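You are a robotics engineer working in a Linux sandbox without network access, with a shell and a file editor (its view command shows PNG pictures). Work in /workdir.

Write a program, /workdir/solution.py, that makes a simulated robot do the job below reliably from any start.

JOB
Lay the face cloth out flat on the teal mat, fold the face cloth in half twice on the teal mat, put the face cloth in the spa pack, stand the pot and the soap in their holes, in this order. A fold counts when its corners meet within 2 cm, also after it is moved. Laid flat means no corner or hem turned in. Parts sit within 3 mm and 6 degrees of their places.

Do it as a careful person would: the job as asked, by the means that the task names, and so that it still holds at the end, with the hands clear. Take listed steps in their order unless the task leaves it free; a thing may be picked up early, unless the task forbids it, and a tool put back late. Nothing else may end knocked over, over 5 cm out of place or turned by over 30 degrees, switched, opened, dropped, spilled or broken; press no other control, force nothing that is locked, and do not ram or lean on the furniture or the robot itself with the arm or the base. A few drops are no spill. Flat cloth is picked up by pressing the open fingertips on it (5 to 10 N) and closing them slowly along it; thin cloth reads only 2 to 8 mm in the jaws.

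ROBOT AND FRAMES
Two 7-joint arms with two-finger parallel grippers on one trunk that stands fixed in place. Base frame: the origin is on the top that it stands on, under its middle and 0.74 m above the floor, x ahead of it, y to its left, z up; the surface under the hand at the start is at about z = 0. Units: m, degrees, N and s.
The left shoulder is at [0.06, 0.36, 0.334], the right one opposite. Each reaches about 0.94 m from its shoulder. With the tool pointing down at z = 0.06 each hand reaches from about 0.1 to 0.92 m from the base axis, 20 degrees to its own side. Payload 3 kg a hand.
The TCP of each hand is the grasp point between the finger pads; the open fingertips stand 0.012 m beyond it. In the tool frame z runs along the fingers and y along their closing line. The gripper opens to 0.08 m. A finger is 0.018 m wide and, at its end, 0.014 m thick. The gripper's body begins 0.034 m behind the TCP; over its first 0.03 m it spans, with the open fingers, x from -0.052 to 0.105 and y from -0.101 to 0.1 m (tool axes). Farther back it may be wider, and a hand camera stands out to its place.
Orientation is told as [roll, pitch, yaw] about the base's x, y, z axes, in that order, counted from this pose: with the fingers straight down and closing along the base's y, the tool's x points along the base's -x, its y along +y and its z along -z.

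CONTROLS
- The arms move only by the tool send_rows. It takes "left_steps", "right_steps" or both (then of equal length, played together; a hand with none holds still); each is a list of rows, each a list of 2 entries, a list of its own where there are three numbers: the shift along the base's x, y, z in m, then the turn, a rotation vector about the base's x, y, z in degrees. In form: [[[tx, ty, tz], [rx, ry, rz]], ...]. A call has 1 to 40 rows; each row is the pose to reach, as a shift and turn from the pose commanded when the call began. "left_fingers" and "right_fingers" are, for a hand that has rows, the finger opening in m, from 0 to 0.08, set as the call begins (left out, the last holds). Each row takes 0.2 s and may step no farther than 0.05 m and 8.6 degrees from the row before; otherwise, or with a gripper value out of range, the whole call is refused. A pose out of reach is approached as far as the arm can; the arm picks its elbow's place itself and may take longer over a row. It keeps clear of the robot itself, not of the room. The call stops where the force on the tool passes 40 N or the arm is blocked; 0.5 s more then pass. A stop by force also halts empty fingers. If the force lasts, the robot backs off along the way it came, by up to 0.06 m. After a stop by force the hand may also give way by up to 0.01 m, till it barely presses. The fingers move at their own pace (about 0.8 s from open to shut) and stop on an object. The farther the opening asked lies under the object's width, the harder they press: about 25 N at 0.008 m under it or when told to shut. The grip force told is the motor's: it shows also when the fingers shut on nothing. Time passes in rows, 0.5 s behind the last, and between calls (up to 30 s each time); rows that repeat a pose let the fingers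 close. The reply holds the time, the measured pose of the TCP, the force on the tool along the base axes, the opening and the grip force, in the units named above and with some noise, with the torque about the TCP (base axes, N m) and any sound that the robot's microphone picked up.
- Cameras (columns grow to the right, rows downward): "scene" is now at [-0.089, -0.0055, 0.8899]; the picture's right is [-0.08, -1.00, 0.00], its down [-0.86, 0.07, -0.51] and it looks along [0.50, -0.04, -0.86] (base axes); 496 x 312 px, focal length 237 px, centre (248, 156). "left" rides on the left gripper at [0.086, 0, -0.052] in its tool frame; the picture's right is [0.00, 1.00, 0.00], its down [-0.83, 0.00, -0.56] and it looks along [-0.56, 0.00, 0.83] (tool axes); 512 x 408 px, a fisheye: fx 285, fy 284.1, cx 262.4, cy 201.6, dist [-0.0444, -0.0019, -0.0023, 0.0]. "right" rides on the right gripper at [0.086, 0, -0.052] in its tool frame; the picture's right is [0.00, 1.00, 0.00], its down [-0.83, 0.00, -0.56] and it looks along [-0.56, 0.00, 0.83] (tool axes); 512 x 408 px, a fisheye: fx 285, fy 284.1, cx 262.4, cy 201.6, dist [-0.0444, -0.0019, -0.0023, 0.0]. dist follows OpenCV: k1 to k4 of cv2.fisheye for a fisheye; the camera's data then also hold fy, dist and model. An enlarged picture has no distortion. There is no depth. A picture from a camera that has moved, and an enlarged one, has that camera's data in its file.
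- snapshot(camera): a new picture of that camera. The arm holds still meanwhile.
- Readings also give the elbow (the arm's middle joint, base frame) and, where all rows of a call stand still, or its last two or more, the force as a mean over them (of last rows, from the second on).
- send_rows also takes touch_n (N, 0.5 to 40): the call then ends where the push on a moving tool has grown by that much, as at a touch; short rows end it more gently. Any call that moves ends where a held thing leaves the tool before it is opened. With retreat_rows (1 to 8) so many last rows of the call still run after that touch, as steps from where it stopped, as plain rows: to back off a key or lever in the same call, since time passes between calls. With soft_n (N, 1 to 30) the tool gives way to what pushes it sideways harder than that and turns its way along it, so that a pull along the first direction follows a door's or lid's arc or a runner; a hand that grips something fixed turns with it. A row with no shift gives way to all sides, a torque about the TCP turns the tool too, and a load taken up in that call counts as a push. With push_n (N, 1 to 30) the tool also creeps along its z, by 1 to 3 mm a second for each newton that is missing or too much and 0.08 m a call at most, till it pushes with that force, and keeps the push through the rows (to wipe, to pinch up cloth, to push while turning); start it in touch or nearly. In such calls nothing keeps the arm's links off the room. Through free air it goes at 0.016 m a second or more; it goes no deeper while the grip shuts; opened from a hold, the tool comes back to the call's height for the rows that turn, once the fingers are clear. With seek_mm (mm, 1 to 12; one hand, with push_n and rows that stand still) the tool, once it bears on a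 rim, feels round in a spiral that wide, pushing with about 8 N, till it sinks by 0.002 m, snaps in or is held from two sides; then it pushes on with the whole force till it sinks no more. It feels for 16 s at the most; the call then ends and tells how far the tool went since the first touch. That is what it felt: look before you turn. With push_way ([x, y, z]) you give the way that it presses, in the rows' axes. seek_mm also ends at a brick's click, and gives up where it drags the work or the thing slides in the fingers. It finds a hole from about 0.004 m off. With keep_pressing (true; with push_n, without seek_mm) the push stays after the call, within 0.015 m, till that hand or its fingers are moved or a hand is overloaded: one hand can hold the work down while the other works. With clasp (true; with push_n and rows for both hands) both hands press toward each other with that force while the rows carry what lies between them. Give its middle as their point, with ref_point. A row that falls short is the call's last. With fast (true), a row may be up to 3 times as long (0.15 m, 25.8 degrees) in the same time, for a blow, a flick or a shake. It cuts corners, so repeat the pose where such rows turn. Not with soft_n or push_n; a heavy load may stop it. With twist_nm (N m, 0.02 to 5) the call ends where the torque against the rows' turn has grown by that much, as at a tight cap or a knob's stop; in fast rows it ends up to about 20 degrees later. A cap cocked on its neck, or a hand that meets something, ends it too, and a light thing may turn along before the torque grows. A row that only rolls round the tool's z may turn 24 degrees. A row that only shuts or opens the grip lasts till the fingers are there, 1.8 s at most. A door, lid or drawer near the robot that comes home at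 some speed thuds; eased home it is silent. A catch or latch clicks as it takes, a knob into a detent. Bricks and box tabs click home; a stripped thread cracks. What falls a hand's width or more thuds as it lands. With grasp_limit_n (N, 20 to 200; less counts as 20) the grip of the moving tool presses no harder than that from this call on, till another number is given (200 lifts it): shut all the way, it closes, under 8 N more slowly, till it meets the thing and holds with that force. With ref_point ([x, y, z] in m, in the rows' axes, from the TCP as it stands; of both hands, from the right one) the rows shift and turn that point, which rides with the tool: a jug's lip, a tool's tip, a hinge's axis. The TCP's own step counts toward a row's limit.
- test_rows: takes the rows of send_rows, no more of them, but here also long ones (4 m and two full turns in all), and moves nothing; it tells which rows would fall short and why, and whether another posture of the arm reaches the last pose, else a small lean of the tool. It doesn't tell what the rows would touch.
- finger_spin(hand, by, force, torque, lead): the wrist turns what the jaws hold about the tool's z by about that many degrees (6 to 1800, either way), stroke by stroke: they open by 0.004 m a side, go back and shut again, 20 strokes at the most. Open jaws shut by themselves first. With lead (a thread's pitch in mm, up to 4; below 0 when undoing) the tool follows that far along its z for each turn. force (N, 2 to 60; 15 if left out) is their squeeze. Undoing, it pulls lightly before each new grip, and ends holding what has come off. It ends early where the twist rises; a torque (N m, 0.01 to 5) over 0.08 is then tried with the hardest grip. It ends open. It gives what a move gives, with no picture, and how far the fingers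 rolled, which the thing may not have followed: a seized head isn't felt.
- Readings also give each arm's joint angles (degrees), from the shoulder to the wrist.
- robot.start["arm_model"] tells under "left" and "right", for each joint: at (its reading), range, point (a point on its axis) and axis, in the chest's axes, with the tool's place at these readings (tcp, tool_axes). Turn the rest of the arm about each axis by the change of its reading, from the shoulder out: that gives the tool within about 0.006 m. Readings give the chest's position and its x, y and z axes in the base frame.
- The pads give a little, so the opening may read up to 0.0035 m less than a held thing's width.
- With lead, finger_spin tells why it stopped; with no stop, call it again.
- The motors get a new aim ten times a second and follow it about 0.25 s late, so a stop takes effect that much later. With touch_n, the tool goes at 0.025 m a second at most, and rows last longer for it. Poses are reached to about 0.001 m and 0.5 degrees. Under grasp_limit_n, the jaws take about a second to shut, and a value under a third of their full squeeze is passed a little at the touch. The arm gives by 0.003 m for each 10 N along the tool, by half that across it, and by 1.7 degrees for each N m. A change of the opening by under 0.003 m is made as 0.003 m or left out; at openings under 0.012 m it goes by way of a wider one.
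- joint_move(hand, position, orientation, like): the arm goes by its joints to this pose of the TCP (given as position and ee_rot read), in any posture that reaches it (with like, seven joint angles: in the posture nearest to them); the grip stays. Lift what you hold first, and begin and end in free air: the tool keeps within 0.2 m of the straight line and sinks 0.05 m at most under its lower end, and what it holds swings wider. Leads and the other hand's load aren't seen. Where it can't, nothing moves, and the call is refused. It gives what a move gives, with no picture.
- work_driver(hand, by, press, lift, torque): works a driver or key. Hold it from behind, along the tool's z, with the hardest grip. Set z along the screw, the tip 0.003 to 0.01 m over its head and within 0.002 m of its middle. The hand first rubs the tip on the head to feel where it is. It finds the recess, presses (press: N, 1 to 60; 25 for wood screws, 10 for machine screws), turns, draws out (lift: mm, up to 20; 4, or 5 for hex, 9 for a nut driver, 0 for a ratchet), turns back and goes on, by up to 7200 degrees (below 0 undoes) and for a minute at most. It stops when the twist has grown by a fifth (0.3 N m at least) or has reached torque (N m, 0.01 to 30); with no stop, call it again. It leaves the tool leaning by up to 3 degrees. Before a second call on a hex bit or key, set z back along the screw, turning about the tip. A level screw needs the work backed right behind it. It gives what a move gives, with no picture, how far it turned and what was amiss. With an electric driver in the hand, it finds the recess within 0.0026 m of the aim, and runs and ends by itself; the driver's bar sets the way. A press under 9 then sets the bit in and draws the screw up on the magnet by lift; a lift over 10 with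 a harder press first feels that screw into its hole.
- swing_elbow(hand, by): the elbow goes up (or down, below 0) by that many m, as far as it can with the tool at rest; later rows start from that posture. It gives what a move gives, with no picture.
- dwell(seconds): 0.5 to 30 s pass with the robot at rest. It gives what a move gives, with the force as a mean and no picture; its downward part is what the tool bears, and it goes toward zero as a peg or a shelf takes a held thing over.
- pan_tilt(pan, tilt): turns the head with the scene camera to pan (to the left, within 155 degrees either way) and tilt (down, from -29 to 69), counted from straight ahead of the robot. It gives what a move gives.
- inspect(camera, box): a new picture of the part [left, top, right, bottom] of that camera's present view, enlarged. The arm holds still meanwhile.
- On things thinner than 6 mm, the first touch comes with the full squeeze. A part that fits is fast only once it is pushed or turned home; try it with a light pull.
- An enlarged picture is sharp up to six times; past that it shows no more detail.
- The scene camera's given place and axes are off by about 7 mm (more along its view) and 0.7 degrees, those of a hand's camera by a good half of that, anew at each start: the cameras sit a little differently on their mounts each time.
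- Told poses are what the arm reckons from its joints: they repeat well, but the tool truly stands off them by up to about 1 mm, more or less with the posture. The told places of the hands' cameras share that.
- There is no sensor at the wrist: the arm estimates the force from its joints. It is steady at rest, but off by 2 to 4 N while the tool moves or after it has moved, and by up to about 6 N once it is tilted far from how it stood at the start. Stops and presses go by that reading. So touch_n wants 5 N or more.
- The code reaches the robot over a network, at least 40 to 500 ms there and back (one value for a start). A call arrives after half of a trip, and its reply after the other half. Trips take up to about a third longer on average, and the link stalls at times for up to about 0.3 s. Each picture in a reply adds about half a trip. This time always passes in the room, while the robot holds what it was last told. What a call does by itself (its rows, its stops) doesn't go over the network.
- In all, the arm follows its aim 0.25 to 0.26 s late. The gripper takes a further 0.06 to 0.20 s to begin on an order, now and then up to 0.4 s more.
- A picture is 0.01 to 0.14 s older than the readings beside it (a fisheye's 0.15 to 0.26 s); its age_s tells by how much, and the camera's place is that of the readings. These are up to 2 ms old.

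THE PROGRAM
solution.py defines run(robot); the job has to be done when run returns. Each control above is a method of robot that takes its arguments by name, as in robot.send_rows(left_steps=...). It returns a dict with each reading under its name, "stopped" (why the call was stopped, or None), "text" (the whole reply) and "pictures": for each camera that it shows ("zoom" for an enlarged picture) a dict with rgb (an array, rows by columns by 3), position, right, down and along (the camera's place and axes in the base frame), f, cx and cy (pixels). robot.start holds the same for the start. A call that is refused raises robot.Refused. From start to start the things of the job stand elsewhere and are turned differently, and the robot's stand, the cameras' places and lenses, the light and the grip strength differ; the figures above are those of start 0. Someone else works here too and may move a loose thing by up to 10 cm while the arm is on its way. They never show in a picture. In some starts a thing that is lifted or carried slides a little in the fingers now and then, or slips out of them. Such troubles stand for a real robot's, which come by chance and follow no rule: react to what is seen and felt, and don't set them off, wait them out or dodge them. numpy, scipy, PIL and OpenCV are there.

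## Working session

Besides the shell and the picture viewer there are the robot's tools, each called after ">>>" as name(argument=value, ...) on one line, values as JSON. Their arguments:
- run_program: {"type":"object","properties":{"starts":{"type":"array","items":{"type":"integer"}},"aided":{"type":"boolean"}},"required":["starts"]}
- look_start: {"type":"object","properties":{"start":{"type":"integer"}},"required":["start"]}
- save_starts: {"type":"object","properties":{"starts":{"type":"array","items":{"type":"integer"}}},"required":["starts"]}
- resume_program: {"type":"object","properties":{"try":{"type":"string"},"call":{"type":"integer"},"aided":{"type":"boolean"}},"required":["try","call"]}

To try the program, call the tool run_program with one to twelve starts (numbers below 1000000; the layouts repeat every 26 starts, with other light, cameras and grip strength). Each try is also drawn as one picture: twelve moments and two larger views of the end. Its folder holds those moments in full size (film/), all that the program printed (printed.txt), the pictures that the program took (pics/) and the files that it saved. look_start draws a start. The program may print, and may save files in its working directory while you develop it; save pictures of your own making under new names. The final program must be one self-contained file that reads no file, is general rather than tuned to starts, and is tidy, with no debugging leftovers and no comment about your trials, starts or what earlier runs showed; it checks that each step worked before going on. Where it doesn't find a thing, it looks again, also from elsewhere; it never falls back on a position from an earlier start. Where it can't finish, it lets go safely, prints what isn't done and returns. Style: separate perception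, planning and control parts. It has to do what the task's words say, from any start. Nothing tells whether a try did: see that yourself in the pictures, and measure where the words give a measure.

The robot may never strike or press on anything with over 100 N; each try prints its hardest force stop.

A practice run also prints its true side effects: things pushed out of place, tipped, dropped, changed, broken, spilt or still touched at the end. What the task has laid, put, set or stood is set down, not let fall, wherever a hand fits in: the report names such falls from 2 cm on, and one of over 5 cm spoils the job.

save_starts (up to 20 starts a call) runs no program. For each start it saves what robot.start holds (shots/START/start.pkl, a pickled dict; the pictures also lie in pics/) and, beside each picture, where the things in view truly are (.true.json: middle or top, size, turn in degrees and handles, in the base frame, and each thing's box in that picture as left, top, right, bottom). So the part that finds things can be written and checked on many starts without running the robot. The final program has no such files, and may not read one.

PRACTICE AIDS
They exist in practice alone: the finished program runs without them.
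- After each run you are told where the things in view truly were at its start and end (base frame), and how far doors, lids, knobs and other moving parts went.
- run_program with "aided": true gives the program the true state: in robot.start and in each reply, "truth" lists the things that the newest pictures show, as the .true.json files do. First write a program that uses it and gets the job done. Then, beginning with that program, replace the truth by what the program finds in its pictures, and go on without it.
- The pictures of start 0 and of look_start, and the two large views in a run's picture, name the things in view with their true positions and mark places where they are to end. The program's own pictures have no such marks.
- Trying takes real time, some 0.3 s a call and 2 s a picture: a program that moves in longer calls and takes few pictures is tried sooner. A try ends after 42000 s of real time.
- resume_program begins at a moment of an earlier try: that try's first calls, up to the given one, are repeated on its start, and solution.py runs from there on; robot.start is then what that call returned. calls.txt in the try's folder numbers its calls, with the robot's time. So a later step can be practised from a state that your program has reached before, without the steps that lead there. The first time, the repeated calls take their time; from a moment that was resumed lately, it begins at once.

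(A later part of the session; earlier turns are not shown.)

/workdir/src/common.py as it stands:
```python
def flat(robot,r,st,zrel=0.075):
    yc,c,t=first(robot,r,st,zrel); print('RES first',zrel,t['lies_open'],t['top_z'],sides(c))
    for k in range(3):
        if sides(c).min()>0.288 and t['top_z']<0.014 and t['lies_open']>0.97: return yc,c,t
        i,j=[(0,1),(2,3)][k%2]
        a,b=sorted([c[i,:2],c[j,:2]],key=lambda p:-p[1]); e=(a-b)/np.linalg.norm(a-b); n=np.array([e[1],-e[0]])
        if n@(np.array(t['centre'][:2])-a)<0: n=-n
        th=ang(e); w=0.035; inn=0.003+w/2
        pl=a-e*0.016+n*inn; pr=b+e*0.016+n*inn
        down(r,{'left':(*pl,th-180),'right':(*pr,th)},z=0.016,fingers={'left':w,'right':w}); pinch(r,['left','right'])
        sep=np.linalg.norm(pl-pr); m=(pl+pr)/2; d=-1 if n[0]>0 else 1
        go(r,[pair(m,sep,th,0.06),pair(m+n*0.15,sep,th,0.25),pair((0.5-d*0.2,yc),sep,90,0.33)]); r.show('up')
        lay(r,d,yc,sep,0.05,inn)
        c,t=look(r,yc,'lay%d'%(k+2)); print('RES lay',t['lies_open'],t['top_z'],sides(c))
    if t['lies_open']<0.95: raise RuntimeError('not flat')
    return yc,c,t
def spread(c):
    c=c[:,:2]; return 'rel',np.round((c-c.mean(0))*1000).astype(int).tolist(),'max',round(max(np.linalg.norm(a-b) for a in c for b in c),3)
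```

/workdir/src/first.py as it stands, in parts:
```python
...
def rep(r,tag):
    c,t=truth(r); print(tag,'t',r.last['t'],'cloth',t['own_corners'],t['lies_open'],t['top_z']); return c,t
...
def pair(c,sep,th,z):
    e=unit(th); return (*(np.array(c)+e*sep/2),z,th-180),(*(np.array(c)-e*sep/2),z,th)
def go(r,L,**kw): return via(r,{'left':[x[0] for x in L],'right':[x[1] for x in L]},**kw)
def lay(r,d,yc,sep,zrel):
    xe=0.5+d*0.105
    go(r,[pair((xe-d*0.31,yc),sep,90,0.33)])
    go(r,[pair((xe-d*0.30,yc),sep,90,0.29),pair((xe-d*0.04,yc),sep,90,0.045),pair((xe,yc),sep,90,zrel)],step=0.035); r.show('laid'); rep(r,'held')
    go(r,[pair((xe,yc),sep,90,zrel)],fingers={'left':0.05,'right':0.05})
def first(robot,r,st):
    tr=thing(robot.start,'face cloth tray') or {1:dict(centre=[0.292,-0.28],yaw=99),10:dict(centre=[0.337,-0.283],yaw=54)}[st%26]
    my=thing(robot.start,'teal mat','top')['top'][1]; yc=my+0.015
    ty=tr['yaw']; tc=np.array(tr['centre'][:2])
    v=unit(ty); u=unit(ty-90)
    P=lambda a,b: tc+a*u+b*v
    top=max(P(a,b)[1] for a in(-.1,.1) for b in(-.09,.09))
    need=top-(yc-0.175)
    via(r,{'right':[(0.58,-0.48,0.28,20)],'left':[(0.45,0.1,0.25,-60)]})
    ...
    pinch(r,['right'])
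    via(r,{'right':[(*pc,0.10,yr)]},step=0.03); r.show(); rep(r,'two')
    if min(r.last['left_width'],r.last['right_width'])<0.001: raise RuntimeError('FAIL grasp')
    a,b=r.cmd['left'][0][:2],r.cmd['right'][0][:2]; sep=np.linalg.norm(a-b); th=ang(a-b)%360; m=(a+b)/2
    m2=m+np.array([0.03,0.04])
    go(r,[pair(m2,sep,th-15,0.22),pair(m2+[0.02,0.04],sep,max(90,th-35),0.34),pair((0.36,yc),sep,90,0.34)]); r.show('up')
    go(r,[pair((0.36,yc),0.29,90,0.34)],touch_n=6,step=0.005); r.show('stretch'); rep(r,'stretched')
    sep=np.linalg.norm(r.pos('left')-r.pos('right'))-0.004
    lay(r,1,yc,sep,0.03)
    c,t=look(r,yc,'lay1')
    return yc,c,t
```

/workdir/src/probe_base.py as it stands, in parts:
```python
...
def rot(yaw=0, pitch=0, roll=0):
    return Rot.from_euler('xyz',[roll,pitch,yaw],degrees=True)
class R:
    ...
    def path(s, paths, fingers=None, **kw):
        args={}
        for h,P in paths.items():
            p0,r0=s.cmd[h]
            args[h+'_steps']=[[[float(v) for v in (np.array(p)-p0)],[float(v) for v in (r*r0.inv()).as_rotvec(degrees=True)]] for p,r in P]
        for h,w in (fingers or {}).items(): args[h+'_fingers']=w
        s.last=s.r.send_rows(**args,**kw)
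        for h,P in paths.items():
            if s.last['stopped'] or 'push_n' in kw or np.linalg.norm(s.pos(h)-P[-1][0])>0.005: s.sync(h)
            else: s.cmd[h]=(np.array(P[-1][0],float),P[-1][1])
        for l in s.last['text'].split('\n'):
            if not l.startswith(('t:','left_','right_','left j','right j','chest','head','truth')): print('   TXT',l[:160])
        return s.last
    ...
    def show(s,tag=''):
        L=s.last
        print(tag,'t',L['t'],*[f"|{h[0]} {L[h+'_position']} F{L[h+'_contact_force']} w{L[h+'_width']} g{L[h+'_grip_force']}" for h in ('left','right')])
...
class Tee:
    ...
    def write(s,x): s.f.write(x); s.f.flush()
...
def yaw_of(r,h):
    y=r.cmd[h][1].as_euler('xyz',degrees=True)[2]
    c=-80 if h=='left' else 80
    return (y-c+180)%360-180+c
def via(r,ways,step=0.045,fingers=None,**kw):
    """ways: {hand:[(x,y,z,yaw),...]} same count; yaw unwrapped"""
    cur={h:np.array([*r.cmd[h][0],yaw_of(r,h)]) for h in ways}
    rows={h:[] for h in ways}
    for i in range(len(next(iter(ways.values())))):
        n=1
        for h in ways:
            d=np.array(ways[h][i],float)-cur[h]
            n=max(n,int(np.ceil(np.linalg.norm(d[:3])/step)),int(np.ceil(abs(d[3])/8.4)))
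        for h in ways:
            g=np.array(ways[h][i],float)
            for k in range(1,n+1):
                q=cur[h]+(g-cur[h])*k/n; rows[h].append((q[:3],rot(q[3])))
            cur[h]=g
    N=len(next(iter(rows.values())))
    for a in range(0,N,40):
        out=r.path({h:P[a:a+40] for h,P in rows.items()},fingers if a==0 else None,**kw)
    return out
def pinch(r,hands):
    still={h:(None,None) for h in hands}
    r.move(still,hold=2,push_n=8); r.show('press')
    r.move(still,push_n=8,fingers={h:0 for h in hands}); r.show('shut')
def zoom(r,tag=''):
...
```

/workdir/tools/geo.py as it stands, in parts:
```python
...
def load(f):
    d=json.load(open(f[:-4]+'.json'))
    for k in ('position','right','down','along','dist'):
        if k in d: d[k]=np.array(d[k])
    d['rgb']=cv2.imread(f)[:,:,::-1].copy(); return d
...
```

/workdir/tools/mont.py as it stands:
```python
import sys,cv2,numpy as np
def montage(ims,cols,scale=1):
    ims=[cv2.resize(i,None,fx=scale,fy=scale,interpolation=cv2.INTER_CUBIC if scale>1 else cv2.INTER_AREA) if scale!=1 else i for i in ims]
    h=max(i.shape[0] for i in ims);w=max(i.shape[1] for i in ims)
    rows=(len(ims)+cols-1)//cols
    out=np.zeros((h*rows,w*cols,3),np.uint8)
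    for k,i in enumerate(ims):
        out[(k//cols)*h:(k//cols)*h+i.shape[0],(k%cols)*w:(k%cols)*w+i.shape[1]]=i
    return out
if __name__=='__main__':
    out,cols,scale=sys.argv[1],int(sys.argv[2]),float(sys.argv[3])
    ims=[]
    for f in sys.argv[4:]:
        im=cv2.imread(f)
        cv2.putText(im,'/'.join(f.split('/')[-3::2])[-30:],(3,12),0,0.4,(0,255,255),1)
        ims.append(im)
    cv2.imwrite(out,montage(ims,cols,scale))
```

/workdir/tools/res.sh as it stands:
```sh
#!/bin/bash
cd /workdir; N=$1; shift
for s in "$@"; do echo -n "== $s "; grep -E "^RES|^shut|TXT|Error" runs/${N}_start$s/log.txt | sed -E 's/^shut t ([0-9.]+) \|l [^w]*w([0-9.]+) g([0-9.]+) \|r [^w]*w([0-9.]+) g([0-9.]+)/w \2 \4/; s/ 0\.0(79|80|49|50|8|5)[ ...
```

```bash
cd /workdir; rm -rf runs/014_*; python3 - <<'E'
s=open('src/probe_base.py').read()
a=s.index('def via('); b=s.index('def pinch(')
s=s[:a]+'''def via(r,ways,step=0.045,fingers=None,**kw):
    def six(h):
        e=r.cmd[h][1].as_euler('xyz',degrees=True); return np.array([*r.cmd[h][0],yaw_of(r,h),e[1],e[0]])
    cur={h:six(h) for h in ways}
    rows={h:[] for h in ways}
    ways={h:[np.array((list(x)+[0,0])[:6],float) for x in W] for h,W in ways.items()}
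    for i in range(len(next(iter(ways.values())))):
        n=1
        for h in ways:
            d=ways[h][i]-cur[h]
            n=max(n,int(np.ceil(np.linalg.norm(d[:3])/step)),int(np.ceil(np.abs(d[3:]).sum()/8.4)))
        for h in ways:
            g=ways[h][i]
            for k in range(1,n+1):
                q=cur[h]+(g-cur[h])*k/n; rows[h].append((q[:3],rot(*q[3:])))
            cur[h]=g
    N=len(next(iter(rows.values())))
    for a in range(0,N,40):
        out=r.path({h:P[a:a+40] for h,P in rows.items()},fingers if a==0 else None,**kw)
        if out['stopped']: break
    return out
'''+s[b:]
s=s.replace("'head','truth'))","'head','truth','stops so far')) and 'changed by as much' not in l")
open('src/probe_base.py','w').write(s)
s=open('src/first.py').read()
a=s.index('def lay('); b=s.index('def first(')
s=s[:a]+'''def lay(r,d,yc,sep,zrel,inn=0.03):
    xe=0.5+d*(0.15-inn-0.012-(zrel-0.05)*0.5)
    go(r,[pair((xe-d*0.31,yc),sep,90,0.33)])
    go(r,[pair((xe-d*0.30,yc),sep,90,0.29),pair((xe-d*0.05,yc),sep,90,zrel+0.013),pair((xe,yc),sep,90,zrel)],step=0.035); r.show('laid'); rep(r,'held')
    go(r,[pair((xe,yc),sep,90,zrel)],fingers={'left':0.05,'right':0.05})
def sides(c): return np.round([np.linalg.norm(c[i,:2]-c[(i+1)%4,:2]) for i in range(4)],3)
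def down(r,W,z=0.014,zs=0.05,fingers=None):
    """W: {hand:(x,y,yaw[,pitch,roll])}"""
    via(r,{h:[(*w[:2],max(zs+0.03,0.08),*w[2:]),(*w[:2],zs,*w[2:])] for h,w in W.items()},fingers=fingers)
    via(r,{h:[(*w[:2],z,*w[2:])] for h,w in W.items()},touch_n=6,step=0.01); r.show('down')
'''+s[b:]
s=s.replace('def first(robot,r,st):','def first(robot,r,st,zrel=0.075):').replace('lay(r,1,yc,sep,0.03)','lay(r,1,yc,sep,zrel,0.04)')
open('src/first.py','w').write(s)
E
cat > tools/dry.py <<'E'
"""Dry run of solution.py against a fake robot that only follows its rows (catches python errors, refused rows)."""
import sys,os,pickle,json,runpy,copy,numpy as np
from scipy.spatial.transform import Rotation as Rot
st=sys.argv[1]
class Fake:
    class Refused(Exception): pass
    def __init__(s):
        s.start=pickle.load(open('/workdir/shots/%d/start.pkl'%(int(st)%26),'rb'))
        T=json.load(open('/workdir/shots/%d/pics/000_scene.true.json'%(int(st)%26)))['things']
        s.start['truth']=copy.deepcopy(T)
        for t in T:
            if t['name']=='face cloth': t.update(own_corners=[[.35,.14,.003],[.35,-.16,.003],[.65,-.16,.003],[.65,.14,.003]],centre=[.5,-.01,.003],lies_open=float(os.environ.get('OPEN',0.96)),top_z=0.008)
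        s.s=dict(s.start,truth=T,stopped=None,text=''); s.n=0
    def send_rows(s,**k):
        s.n+=1; s.s=dict(s.s); L=set()
        for h in('left','right'):
            if h+'_steps' not in k: continue
            R=k[h+'_steps']; json.dumps(k); assert 1<=len(R)<=40; L.add(len(R)); p,q=np.zeros(3),Rot.identity()
            for a,b in R:
                b=Rot.from_rotvec(b,degrees=True); assert np.linalg.norm(a-p)<=0.05 and np.degrees((b*q.inv()).magnitude())<=8.6; p,q=np.array(a),b
            s.s[h+'_position']=list(p+s.s[h+'_position']); s.s[h+'_ee_rot']=list((q*Rot.from_euler('xyz',s.s[h+'_ee_rot'],degrees=True)).as_euler('xyz',degrees=True))
            if h+'_fingers' in k: s.s[h+'_width']=max(k[h+'_fingers'],0.008)
        assert len(L)==1; s.s['t']+=0.2*L.pop()+0.7
        return s.s
    def __getattr__(s,n): return lambda **k: s.s
os.makedirs('/tmp/dry_start'+st,exist_ok=True); os.chdir('/tmp/dry_start'+st)
f=Fake(); runpy.run_path('/workdir/solution.py')['run'](f); print('dry ok',f.n,round(f.s['t']),file=sys.stderr)
E
cat src/probe_base.py src/first.py src/common.py src/p7.py > solution.py; python3 tools/dry.py 2; python3 tools/dry.py 37
```

```text
dry ok 73 142
dry ok 73 142
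```

>>> run_program(starts=[2,28,54,80,5,31,57,83,12,38,11,37], aided=true)

```text
start 2: the program ran to its end; ended at 150 s after 88 calls; force stops 0; side effects: spa tray was pushed out of place; picture: runs/015_start2/film.png
truly, at the start (base frame, m): face cloth middle [0.415, -0.277, 0.018], its own corners [[0.288, -0.312, 0.016], [0.457, -0.397, 0.007], [0.533, -0.265, 0.007], [0.367, -0.152, 0.011]], 40% lying open; teal mat top [0.5, -0.06, 0.0], turned 90.0 degrees; spa pack top [0.545, 0.489, 0.004], turned -81.0 degrees; spa pack middle [0.551, 0.451, 0.018], turned -81.0 degrees; night cream pot middle [0.418, 0.243, 0.016], turned 101.0 degrees; boxed soap middle [0.347, 0.32, 0.014], turned -52.0 degrees; face cloth tray middle [0.416, -0.276, 0.02], turned 64.0 degrees
truly, at the end (base frame, m): face cloth middle [0.544, 0.493, 0.019], its own corners [[0.604, 0.409, 0.007], [0.613, 0.43, 0.014], [0.637, 0.438, 0.007], [0.611, 0.434, 0.007]], 29% lying open; teal mat top [0.5, -0.06, 0.0], turned 90.0 degrees; spa pack top [0.545, 0.489, 0.004], turned -81.0 degrees; spa pack middle [0.551, 0.451, 0.018], turned -81.0 degrees; night cream pot middle [0.418, 0.243, 0.016], turned 101.0 degrees; boxed soap middle [0.347, 0.32, 0.014], turned -52.0 degrees; face cloth tray middle [0.408, -0.327, 0.02], turned 63.0 degrees

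start 28: the program ran to its end; ended at 135 s after 77 calls; force stops 0; side effects: spa tray was pushed out of place; picture: runs/015_start28/film.png
truly, at the start (base frame, m): face cloth middle [0.415, -0.277, 0.018], its own corners [[0.288, -0.312, 0.016], [0.457, -0.396, 0.007], [0.533, -0.265, 0.007], [0.367, -0.152, 0.011]], 40% lying open; teal mat top [0.5, -0.06, 0.0], turned 90.0 degrees; spa pack top [0.544, 0.489, 0.004], turned -81.0 degrees; spa pack middle [0.551, 0.452, 0.018], turned -81.0 degrees; night cream pot middle [0.418, 0.243, 0.016], turned 101.0 degrees; boxed soap middle [0.347, 0.32, 0.014], turned -52.0 degrees; face cloth tray middle [0.416, -0.276, 0.02], turned 64.0 degrees
truly, at the end (base frame, m): face cloth middle [0.544, 0.503, 0.02], its own corners [[0.628, 0.445, 0.007], [0.619, 0.439, 0.013], [0.639, 0.448, 0.011], [0.622, 0.489, 0.01]], 28% lying open; teal mat top [0.5, -0.06, 0.0], turned 90.0 degrees; spa pack top [0.544, 0.489, 0.004], turned -81.0 degrees; spa pack middle [0.551, 0.452, 0.018], turned -81.0 degrees; night cream pot middle [0.418, 0.243, 0.016], turned 101.0 degrees; boxed soap middle [0.347, 0.32, 0.014], turned -52.0 degrees; face cloth tray middle [0.406, -0.326, 0.02], turned 64.0 degrees

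start 54: the program ran to its end; ended at 200 s after 99 calls; force stops 0; side effects: spa tray was pushed out of place; picture: runs/015_start54/film.png
truly, at the start (base frame, m): face cloth middle [0.415, -0.277, 0.018], its own corners [[0.288, -0.312, 0.016], [0.457, -0.397, 0.007], [0.533, -0.265, 0.007], [0.367, -0.152, 0.011]], 40% lying open; teal mat top [0.5, -0.06, 0.0], turned 90.0 degrees; spa pack top [0.545, 0.489, 0.004], turned -81.0 degrees; spa pack middle [0.551, 0.451, 0.018], turned -81.0 degrees; night cream pot middle [0.418, 0.243, 0.016], turned 101.0 degrees; boxed soap middle [0.347, 0.32, 0.014], turned -52.0 degrees; face cloth tray middle [0.416, -0.276, 0.02], turned 64.0 degrees
truly, at the end (base frame, m): face cloth middle [0.542, 0.52, 0.018], its own corners [[0.628, 0.473, 0.007], [0.619, 0.46, 0.012], [0.642, 0.467, 0.009], [0.616, 0.488, 0.007]], 30% lying open; teal mat top [0.5, -0.06, 0.0], turned 90.0 degrees; spa pack top [0.545, 0.489, 0.004], turned -81.0 degrees; spa pack middle [0.551, 0.451, 0.018], turned -81.0 degrees; night cream pot middle [0.418, 0.243, 0.016], turned 101.0 degrees; boxed soap middle [0.347, 0.32, 0.014], turned -52.0 degrees; face cloth tray middle [0.408, -0.326, 0.02], turned 64.0 degrees

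start 80: the program ran to its end; ended at 133 s after 77 calls; force stops 0; side effects: spa tray was pushed out of place; picture: runs/015_start80/film.png
truly, at the start (base frame, m): face cloth middle [0.415, -0.277, 0.018], its own corners [[0.288, -0.312, 0.016], [0.457, -0.396, 0.007], [0.533, -0.265, 0.007], [0.367, -0.152, 0.011]], 40% lying open; teal mat top [0.5, -0.06, 0.0], turned 90.0 degrees; spa pack top [0.544, 0.489, 0.004], turned -81.0 degrees; spa pack middle [0.551, 0.452, 0.018], turned -81.0 degrees; night cream pot middle [0.418, 0.243, 0.016], turned 101.0 degrees; boxed soap middle [0.347, 0.32, 0.014], turned -52.0 degrees; face cloth tray middle [0.416, -0.276, 0.02], turned 64.0 degrees
truly, at the end (base frame, m): face cloth middle [0.54, 0.513, 0.02], its own corners [[0.619, 0.477, 0.011], [0.61, 0.461, 0.015], [0.632, 0.464, 0.01], [0.604, 0.432, 0.013]], 26% lying open; teal mat top [0.5, -0.06, 0.0], turned 90.0 degrees; spa pack top [0.544, 0.489, 0.004], turned -81.0 degrees; spa pack middle [0.551, 0.452, 0.018], turned -81.0 degrees; night cream pot middle [0.418, 0.243, 0.016], turned 101.0 degrees; boxed soap middle [0.347, 0.32, 0.014], turned -52.0 degrees; face cloth tray middle [0.407, -0.326, 0.02], turned 63.0 degrees

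start 5: the program ran to its end; ended at 134 s after 74 calls; force stops 0; side effects: none; picture: runs/015_start5/film.png
truly, at the start (base frame, m): face cloth middle [0.379, -0.3, 0.018], its own corners [[0.293, -0.4, 0.016], [0.481, -0.376, 0.007], [0.471, -0.225, 0.007], [0.27, -0.223, 0.011]], 39% lying open; teal mat top [0.5, -0.01, 0.0], turned 90.0 degrees; spa pack top [0.577, 0.413, 0.004], turned -99.0 degrees; spa pack middle [0.571, 0.375, 0.018], turned -99.0 degrees; night cream pot middle [0.387, 0.277, 0.016], turned 86.0 degrees; boxed soap middle [0.338, 0.359, 0.014], turned -166.0 degrees; face cloth tray middle [0.38, -0.299, 0.02], turned 97.0 degrees
truly, at the end (base frame, m): face cloth middle [0.574, 0.423, 0.018], its own corners [[0.622, 0.341, 0.007], [0.616, 0.327, 0.008], [0.636, 0.326, 0.015], [0.63, 0.36, 0.008]], 29% lying open; teal mat top [0.5, -0.01, 0.0], turned 90.0 degrees; spa pack top [0.577, 0.413, 0.004], turned -99.0 degrees; spa pack middle [0.571, 0.375, 0.018], turned -99.0 degrees; night cream pot middle [0.387, 0.277, 0.016], turned 86.0 degrees; boxed soap middle [0.338, 0.359, 0.014], turned -166.0 degrees; face cloth tray middle [0.38, -0.299, 0.02], turned 97.0 degrees

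start 31: the program ran to its end; ended at 125 s after 74 calls; force stops 0; side effects: none; picture: runs/015_start31/film.png
truly, at the start (base frame, m): face cloth middle [0.379, -0.3, 0.018], its own corners [[0.293, -0.4, 0.016], [0.481, -0.376, 0.007], [0.471, -0.225, 0.007], [0.27, -0.223, 0.011]], 39% lying open; teal mat top [0.5, -0.01, 0.0], turned 90.0 degrees; spa pack top [0.577, 0.412, 0.004], turned -99.0 degrees; spa pack middle [0.571, 0.375, 0.018], turned -99.0 degrees; night cream pot middle [0.387, 0.277, 0.016], turned 86.0 degrees; boxed soap middle [0.338, 0.359, 0.014], turned -166.0 degrees; face cloth tray middle [0.38, -0.299, 0.02], turned 97.0 degrees
truly, at the end (base frame, m): face cloth middle [0.574, 0.411, 0.021], its own corners [[0.619, 0.345, 0.007], [0.636, 0.359, 0.024], [0.663, 0.366, 0.017], [0.63, 0.349, 0.007]], 27% lying open; teal mat top [0.5, -0.01, 0.0], turned 90.0 degrees; spa pack top [0.577, 0.412, 0.004], turned -99.0 degrees; spa pack middle [0.571, 0.375, 0.018], turned -99.0 degrees; night cream pot middle [0.387, 0.277, 0.016], turned 86.0 degrees; boxed soap middle [0.338, 0.359, 0.014], turned -166.0 degrees; face cloth tray middle [0.38, -0.299, 0.02], turned 97.0 degrees

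start 57: the program ran to its end; ended at 137 s after 74 calls; force stops 0; side effects: none; picture: runs/015_start57/film.png
truly, at the start (base frame, m): face cloth middle [0.379, -0.3, 0.018], its own corners [[0.293, -0.4, 0.016], [0.481, -0.376, 0.007], [0.471, -0.225, 0.007], [0.27, -0.223, 0.011]], 39% lying open; teal mat top [0.5, -0.01, 0.0], turned 90.0 degrees; spa pack top [0.577, 0.413, 0.004], turned -99.0 degrees; spa pack middle [0.571, 0.375, 0.018], turned -99.0 degrees; night cream pot middle [0.387, 0.277, 0.016], turned 86.0 degrees; boxed soap middle [0.338, 0.359, 0.014], turned -166.0 degrees; face cloth tray middle [0.38, -0.299, 0.02], turned 97.0 degrees
truly, at the end (base frame, m): face cloth middle [0.577, 0.434, 0.017], its own corners [[0.634, 0.346, 0.007], [0.626, 0.347, 0.014], [0.64, 0.34, 0.015], [0.624, 0.37, 0.007]], 29% lying open; teal mat top [0.5, -0.01, 0.0], turned 90.0 degrees; spa pack top [0.577, 0.413, 0.004], turned -99.0 degrees; spa pack middle [0.571, 0.375, 0.018], turned -99.0 degrees; night cream pot middle [0.387, 0.277, 0.016], turned 86.0 degrees; boxed soap middle [0.338, 0.359, 0.014], turned -166.0 degrees; face cloth tray middle [0.38, -0.299, 0.02], turned 97.0 degrees

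start 83: the program crashed; ended at 25 s after 11 calls; force stops 0; side effects: spa cloth is still touched; picture: runs/015_start83/film.png
truly, at the start (base frame, m): face cloth middle [0.379, -0.3, 0.018], its own corners [[0.293, -0.4, 0.016], [0.481, -0.376, 0.007], [0.471, -0.225, 0.007], [0.27, -0.223, 0.011]], 39% lying open; teal mat top [0.5, -0.01, 0.0], turned 90.0 degrees; spa pack top [0.577, 0.412, 0.004], turned -99.0 degrees; spa pack middle [0.571, 0.375, 0.018], turned -99.0 degrees; night cream pot middle [0.387, 0.277, 0.016], turned 86.0 degrees; boxed soap middle [0.338, 0.359, 0.014], turned -166.0 degrees; face cloth tray middle [0.38, -0.299, 0.02], turned 97.0 degrees
truly, at the end (base frame, m): face cloth middle [0.38, -0.3, 0.023], its own corners [[0.293, -0.4, 0.016], [0.481, -0.376, 0.007], [0.475, -0.238, 0.067], [0.27, -0.223, 0.009]], 39% lying open; teal mat top [0.5, -0.01, 0.0], turned 90.0 degrees; spa pack top [0.577, 0.412, 0.004], turned -99.0 degrees; spa pack middle [0.571, 0.375, 0.018], turned -99.0 degrees; night cream pot middle [0.387, 0.277, 0.016], turned 86.0 degrees; boxed soap middle [0.338, 0.359, 0.014], turned -166.0 degrees; face cloth tray middle [0.38, -0.299, 0.02], turned 97.0 degrees
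Traceback (most recent call last):
  File "solution.py", line 203, in run
    yc,c,t=flat(robot,r,st,[0.065,0.08,0.095][k%3])
           ~~~~^^^^^^^^^^^^^^^^^^^^^^^^^^^^^^^^^^^^
  File "solution.py", line 181, in flat
    yc,c,t=first(robot,r,st,zrel); print('RES first',zrel,t['lies_open'],t['top_z'],sides(c))
           ~~~~~^^^^^^^^^^^^^^^^^
  File "solution.py", line 171, in first
    if min(r.last['left_width'],r.last['right_width'])<0.001: raise RuntimeError('FAIL grasp')
                                                              ^^^^^^^^^^^^^^^^^^^^^^^^^^^^^^^^
RuntimeError: FAIL grasp

start 12: the program ran to its end; ended at 144 s after 77 calls; force stops 0; side effects: none; picture: runs/015_start12/film.png
truly, at the start (base frame, m): face cloth middle [0.36, -0.246, 0.018], its own corners [[0.232, -0.279, 0.016], [0.4, -0.366, 0.007], [0.478, -0.236, 0.007], [0.314, -0.12, 0.011]], 40% lying open; teal mat top [0.5, -0.01, 0.0], turned 90.0 degrees; spa pack top [0.584, 0.301, 0.004], turned 94.0 degrees; spa pack middle [0.581, 0.339, 0.018], turned 94.0 degrees; night cream pot middle [0.381, 0.289, 0.016], turned 117.0 degrees; boxed soap middle [0.33, 0.363, 0.014], turned 68.0 degrees; face cloth tray middle [0.361, -0.245, 0.02], turned 63.0 degrees
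truly, at the end (base frame, m): face cloth middle [0.581, 0.298, 0.02], its own corners [[0.659, 0.243, 0.015], [0.655, 0.239, 0.025], [0.676, 0.255, 0.016], [0.637, 0.259, 0.006]], 28% lying open; teal mat top [0.5, -0.01, 0.0], turned 90.0 degrees; spa pack top [0.584, 0.301, 0.004], turned 94.0 degrees; spa pack middle [0.581, 0.339, 0.018], turned 94.0 degrees; night cream pot middle [0.381, 0.289, 0.016], turned 117.0 degrees; boxed soap middle [0.33, 0.363, 0.014], turned 68.0 degrees; face cloth tray middle [0.355, -0.282, 0.02], turned 63.0 degrees

start 38: the program ran to its end; ended at 133 s after 77 calls; force stops 0; side effects: none; picture: runs/015_start38/film.png
truly, at the start (base frame, m): face cloth middle [0.36, -0.246, 0.018], its own corners [[0.232, -0.279, 0.016], [0.4, -0.366, 0.007], [0.478, -0.236, 0.007], [0.314, -0.12, 0.011]], 40% lying open; teal mat top [0.5, -0.01, 0.0], turned 90.0 degrees; spa pack top [0.584, 0.301, 0.004], turned 94.0 degrees; spa pack middle [0.581, 0.339, 0.018], turned 94.0 degrees; night cream pot middle [0.381, 0.289, 0.016], turned 117.0 degrees; boxed soap middle [0.33, 0.363, 0.014], turned 68.0 degrees; face cloth tray middle [0.361, -0.245, 0.02], turned 63.0 degrees
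truly, at the end (base frame, m): face cloth middle [0.58, 0.316, 0.017], its own corners [[0.647, 0.237, 0.007], [0.642, 0.238, 0.013], [0.662, 0.244, 0.011], [0.644, 0.268, 0.007]], 29% lying open; teal mat top [0.5, -0.01, 0.0], turned 90.0 degrees; spa pack top [0.584, 0.301, 0.004], turned 94.0 degrees; spa pack middle [0.581, 0.339, 0.018], turned 94.0 degrees; night cream pot middle [0.381, 0.289, 0.016], turned 117.0 degrees; boxed soap middle [0.33, 0.363, 0.014], turned 68.0 degrees; face cloth tray middle [0.353, -0.28, 0.02], turned 63.0 degrees

start 11: the program ran to its end; ended at 137 s after 77 calls; force stops 0; side effects: none; picture: runs/015_start11/film.png
truly, at the start (base frame, m): face cloth middle [0.45, -0.257, 0.018], its own corners [[0.361, -0.354, 0.016], [0.55, -0.336, 0.007], [0.543, -0.184, 0.007], [0.343, -0.176, 0.011]], 40% lying open; teal mat top [0.5, -0.01, 0.0], turned 90.0 degrees; spa pack top [0.575, 0.421, 0.004], turned -86.0 degrees; spa pack middle [0.578, 0.383, 0.018], turned -86.0 degrees; night cream pot middle [0.41, 0.286, 0.016], turned 100.0 degrees; boxed soap middle [0.384, 0.374, 0.014], turned 131.0 degrees; face cloth tray middle [0.451, -0.255, 0.02], turned 96.0 degrees
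truly, at the end (base frame, m): face cloth middle [0.578, 0.449, 0.018], its own corners [[0.653, 0.384, 0.007], [0.646, 0.38, 0.012], [0.66, 0.378, 0.008], [0.655, 0.42, 0.01]], 28% lying open; teal mat top [0.5, -0.01, 0.0], turned 90.0 degrees; spa pack top [0.575, 0.421, 0.004], turned -86.0 degrees; spa pack middle [0.578, 0.383, 0.018], turned -86.0 degrees; night cream pot middle [0.41, 0.286, 0.016], turned 100.0 degrees; boxed soap middle [0.384, 0.374, 0.014], turned 131.0 degrees; face cloth tray middle [0.452, -0.266, 0.02], turned 96.0 degrees

start 37: the program ran to its end; ended at 144 s after 77 calls; force stops 0; side effects: none; picture: runs/015_start37/film.png
truly, at the start (base frame, m): face cloth middle [0.45, -0.256, 0.018], its own corners [[0.361, -0.354, 0.016], [0.55, -0.335, 0.007], [0.544, -0.184, 0.007], [0.343, -0.176, 0.011]], 40% lying open; teal mat top [0.5, -0.01, 0.0], turned 90.0 degrees; spa pack top [0.575, 0.421, 0.004], turned -86.0 degrees; spa pack middle [0.578, 0.383, 0.018], turned -86.0 degrees; night cream pot middle [0.41, 0.286, 0.016], turned 100.0 degrees; boxed soap middle [0.384, 0.374, 0.014], turned 131.0 degrees; face cloth tray middle [0.451, -0.255, 0.02], turned 96.0 degrees
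truly, at the end (base frame, m): face cloth middle [0.571, 0.449, 0.022], its own corners [[0.664, 0.405, 0.007], [0.652, 0.398, 0.013], [0.672, 0.417, 0.011], [0.648, 0.438, 0.008]], 26% lying open; teal mat top [0.5, -0.01, 0.0], turned 90.0 degrees; spa pack top [0.575, 0.421, 0.004], turned -86.0 degrees; spa pack middle [0.578, 0.383, 0.018], turned -86.0 degrees; night cream pot middle [0.41, 0.286, 0.016], turned 100.0 degrees; boxed soap middle [0.384, 0.374, 0.014], turned 131.0 degrees; face cloth tray middle [0.453, -0.267, 0.02], turned 96.0 degrees
```

```bash
cd /workdir; tools/res.sh 015 2 28 54 80 5 31 57 12 38 11 37
```

```text
== 2 w 0.0042;w 0.0042 0.008;
  first 0.065 0.77 0.04 [0.299 0.198 0.29  0.23 ];w 0.0042 0.0056;
  lay 1.0 0.022 [0.289 0.291 0.3   0.298];w 0.007 0.0059;
  lay 1.0 0.008 [0.301 0.297 0.295 0.3  ];w 0.0046 0.0046;
  fold1 0.035 0.028 0.54 0.02 [-0.01   0.006  0.001] [-0.013  0.006  0.   ];w 0.0088;
  fold2 0.045 0.035 0 0.29 0.039 ('rel', [[-5, -6], [-6, -8], [10, -10], [1, 23]], 'max', np.float64(0.034));w 0.0115;
  pack -0.005 0.05 0.29 0.048 ('rel', [[-12, -19], [-3, 2], [21, 10], [-5, 6]], 'max', np.float64(0.044)) off [-0.001  0.004];
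== 28 w 0.004;w 0.004 0.004;
  first 0.08 0.77 0.04 [0.296 0.204 0.293 0.227];w 0.0065 0.0054;
  lay 1.0 0.008 [0.297 0.298 0.3   0.299];w 0.004 0.0061;
  fold1 0.045 0.028 0.54 0.019 [-0.009  0.004  0.   ] [-0.012  0.001 -0.003];w 0.0094;
  fold2 0.06 0.05 0 0.28 0.042 ('rel', [[-6, -13], [-6, -16], [14, -11], [-3, 40]], 'max', np.float64(0.056));w 0.0137;
  pack 0.01 0.05 0.28 0.042 ('rel', [[1, -10], [-8, -16], [12, -7], [-5, 34]], 'max', np.float64(0.05)) off [0.    0.014];
== 54 w 0.0042;w 0.004 0.0051;
  first 0.095 0.73 0.033 [0.299 0.179 0.276 0.21 ];w 0.0081 0.005;
  lay 1.0 0.017 [0.288 0.292 0.301 0.297];w 0.006 0.0042;
  lay 1.0 0.016 [0.297 0.29  0.292 0.302];w 0.0078 0.0034;
  lay 1.0 0.013 [0.298 0.295 0.299 0.297];w 0.0066 0.0069;
  fold1 0.035 0.045 0.55 0.018 [-0.015  0.006  0.002] [-0.011  0.006 -0.002];w 0.0109;
  fold2 0.06 0.035 0 0.3 0.038 ('rel', [[-1, -7], [-15, -10], [9, -13], [7, 30]], 'max', np.float64(0.046));w 0.0191;
  pack -0.005 0.07 0.3 0.05 ('rel', [[2, 1], [-7, -12], [16, -5], [-10, 16]], 'max', np.float64(0.033)) off [-0.003  0.031];
== 80 w 0.0043;w 0.004 0.0083;
  first 0.065 0.85 0.038 [0.299 0.251 0.28  0.235];w 0.004 0.0032;
  lay 1.0 0.008 [0.297 0.301 0.3   0.293];w 0.0043 0.0047;
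  fold1 0.045 0.045 0.56 0.021 [-0.007  0.005  0.003] [-0.019  0.005  0.   ];w 0.0083;
  fold2 0.045 0.05 0 0.3 0.039 ('rel', [[-3, -4], [-11, -12], [13, -13], [1, 30]], 'max', np.float64(0.046));w 0.013;
  pack 0.01 0.065 0.26 0.053 ('rel', [[3, 19], [-6, 3], [16, 6], [-12, -26]], 'max', np.float64(0.047)) off [-0.004  0.024];
== 5 w 0.0043;w 0.0041 0.0062;
  first 0.08 0.82 0.034 [0.299 0.164 0.286 0.214];w 0.0067 0.0065;
  lay 1.0 0.009 [0.299 0.301 0.301 0.298];w 0.0043 0.0043;
  fold1 0.035 0.028 0.54 0.018 [-0.006  0.005  0.   ] [-0.015  0.002 -0.003];w 0.0108;
  fold2 0.06 0.035 0 0.3 0.04 ('rel', [[-3, -4], [-7, -14], [15, -11], [-5, 28]], 'max', np.float64(0.044));w 0.0095;
  pack -0.005 0.05 0.29 0.048 ('rel', [[-4, 3], [-10, -12], [10, -13], [4, 21]], 'max', np.float64(0.036)) off [-0.003  0.01 ];
== 31 w 0.0047;w 0.0044 0.0062;
  first 0.095 0.8 0.024 [0.299 0.169 0.287 0.222];w 0.0078 0.0078;
  lay 1.0 0.008 [0.294 0.304 0.302 0.293];w 0.0052 0.0052;
  fold1 0.045 0.028 0.54 0.018 [-0.008  0.007 -0.002] [-0.013  0.006 -0.005];w 0.0114;
  fold2 0.06 0.05 0 0.31 0.038 ('rel', [[1, -8], [-13, -18], [10, -12], [1, 37]], 'max', np.float64(0.057));w 0.0109;
  pack 0.01 0.05 0.27 0.058 ('rel', [[-18, -10], [-1, 4], [26, 11], [-7, -6]], 'max', np.float64(0.049)) off [-0.003 -0.001];
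== 57 w 0.0046;w 0.0044 0.009;
  first 0.065 0.82 0.03 [0.3   0.167 0.29  0.231];w 0.004 0.0038;
  lay 1.0 0.008 [0.293 0.301 0.301 0.292];w 0.0042 0.0068;
  fold1 0.035 0.045 0.56 0.021 [-0.008  0.004  0.001] [-0.02   0.007 -0.002];w 0.008;
  fold2 0.045 0.035 0 0.29 0.034 ('rel', [[-1, -6], [-10, -8], [5, -14], [7, 28]], 'max', np.float64(0.042));w 0.0136;
  pack -0.005 0.07 0.29 0.035 ('rel', [[3, -5], [-5, -4], [9, -11], [-7, 19]], 'max', np.float64(0.034)) off [0.    0.021];
== 12 w 0.004;w 0.0038 0.0041;
  first 0.095 0.83 0.036 [0.296 0.255 0.276 0.22 ];w 0.004 0.0038;
  lay 1.0 0.008 [0.298 0.298 0.3   0.299];w 0.004 0.0061;
  fold1 0.035 0.028 0.54 0.018 [-0.007  0.007  0.003] [-0.01   0.006 -0.005];w 0.0086;
  fold2 0.06 0.035 25 0.29 0.039 ('rel', [[0, -3], [-6, -9], [8, -8], [-4, 21]], 'max', np.float64(0.031));w 0.0088;
  pack -0.005 0.05 0.28 0.039 ('rel', [[2, -6], [-2, -10], [19, 6], [-20, 10]], 'max', np.float64(0.039)) off [-0.003 -0.003];
== 38 w 0.0051;w 0.0049 0.0043;
  first 0.065 0.93 0.016 [0.297 0.243 0.289 0.233];w 0.0041 0.0054;
  lay 1.0 0.008 [0.298 0.301 0.301 0.299];w 0.0065 0.007;
  fold1 0.045 0.028 0.54 0.018 [-0.007  0.005  0.   ] [-0.012  0.002  0.   ];w 0.0078;
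  fold2 0.045 0.05 25 0.29 0.037 ('rel', [[-4, -6], [-5, -13], [13, -8], [-3, 26]], 'max', np.float64(0.039));w 0.0135;
  pack 0.01 0.05 0.29 0.038 ('rel', [[-2, -10], [-7, -9], [13, -3], [-5, 21]], 'max', np.float64(0.031)) off [-0.004  0.015];
== 11 w 0.0041;w 0.0037 0.0082;
  first 0.08 0.82 0.022 [0.293 0.18  0.291 0.225];w 0.0061 0.0041;
  lay 1.0 0.009 [0.297 0.296 0.302 0.3  ];w 0.0044 0.0041;
  fold1 0.035 0.045 0.55 0.032 [-0.01   0.003  0.002] [-0.017  0.004  0.   ];w 0.0099;
  fold2 0.06 0.035 25 0.3 0.036 ('rel', [[-5, -8], [-8, -10], [11, -9], [2, 26]], 'max', np.float64(0.038));w 0.0146;
  pack -0.005 0.07 0.28 0.045 ('rel', [[0, -6], [-7, -10], [7, -12], [2, 30]], 'max', np.float64(0.042)) off [0.003 0.028];
== 37 w 0.0043;w 0.0043 0.0105;
  first 0.095 0.77 0.026 [0.297 0.145 0.295 0.197];w 0.0074 0.0066;
  lay 1.0 0.008 [0.295 0.3   0.302 0.298];w 0.0074 0.0074;
  fold1 0.045 0.045 0.54 0.018 [-0.008  0.005 -0.001] [-0.01   0.006 -0.004];w 0.0113;
  fold2 0.06 0.05 25 0.29 0.04 ('rel', [[4, -5], [-6, -15], [13, -4], [-10, 23]], 'max', np.float64(0.038));w 0.0164;
  pack 0.01 0.065 0.26 0.054 ('rel', [[5, -9], [-7, -16], [13, 3], [-11, 24]], 'max', np.float64(0.04)) off [-0.004  0.028];
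```

```bash
cd /workdir; python3 - <<'E'
import sys,cv2,glob; sys.path.insert(0,'tools')
from mont import montage
ims=[]
for s in (28,31,57,38):
    fs=sorted(glob.glob(f'runs/015_start{s}/pics/*.png'))
    z=[i for i,f in enumerate(fs) if 'zoom' in f]
    pick=[fs[z[0]],fs[z[1]],fs[z[1]+1],fs[z[1]+2],fs[z[2]-1],fs[z[2]],fs[-2],fs[-1]]
    for f in pick:
        im=cv2.imread(f)
        if 'zoom' not in f: im=im[60:372,8:504]
        im=im.copy(); cv2.putText(im,f'{s} '+f.split('/')[-1],(3,16),0,0.6,(0,255,255),1); ims.append(im)
cv2.imwrite('view/m.png',montage(ims,4,0.7))
E
```

```text
(no output)
```

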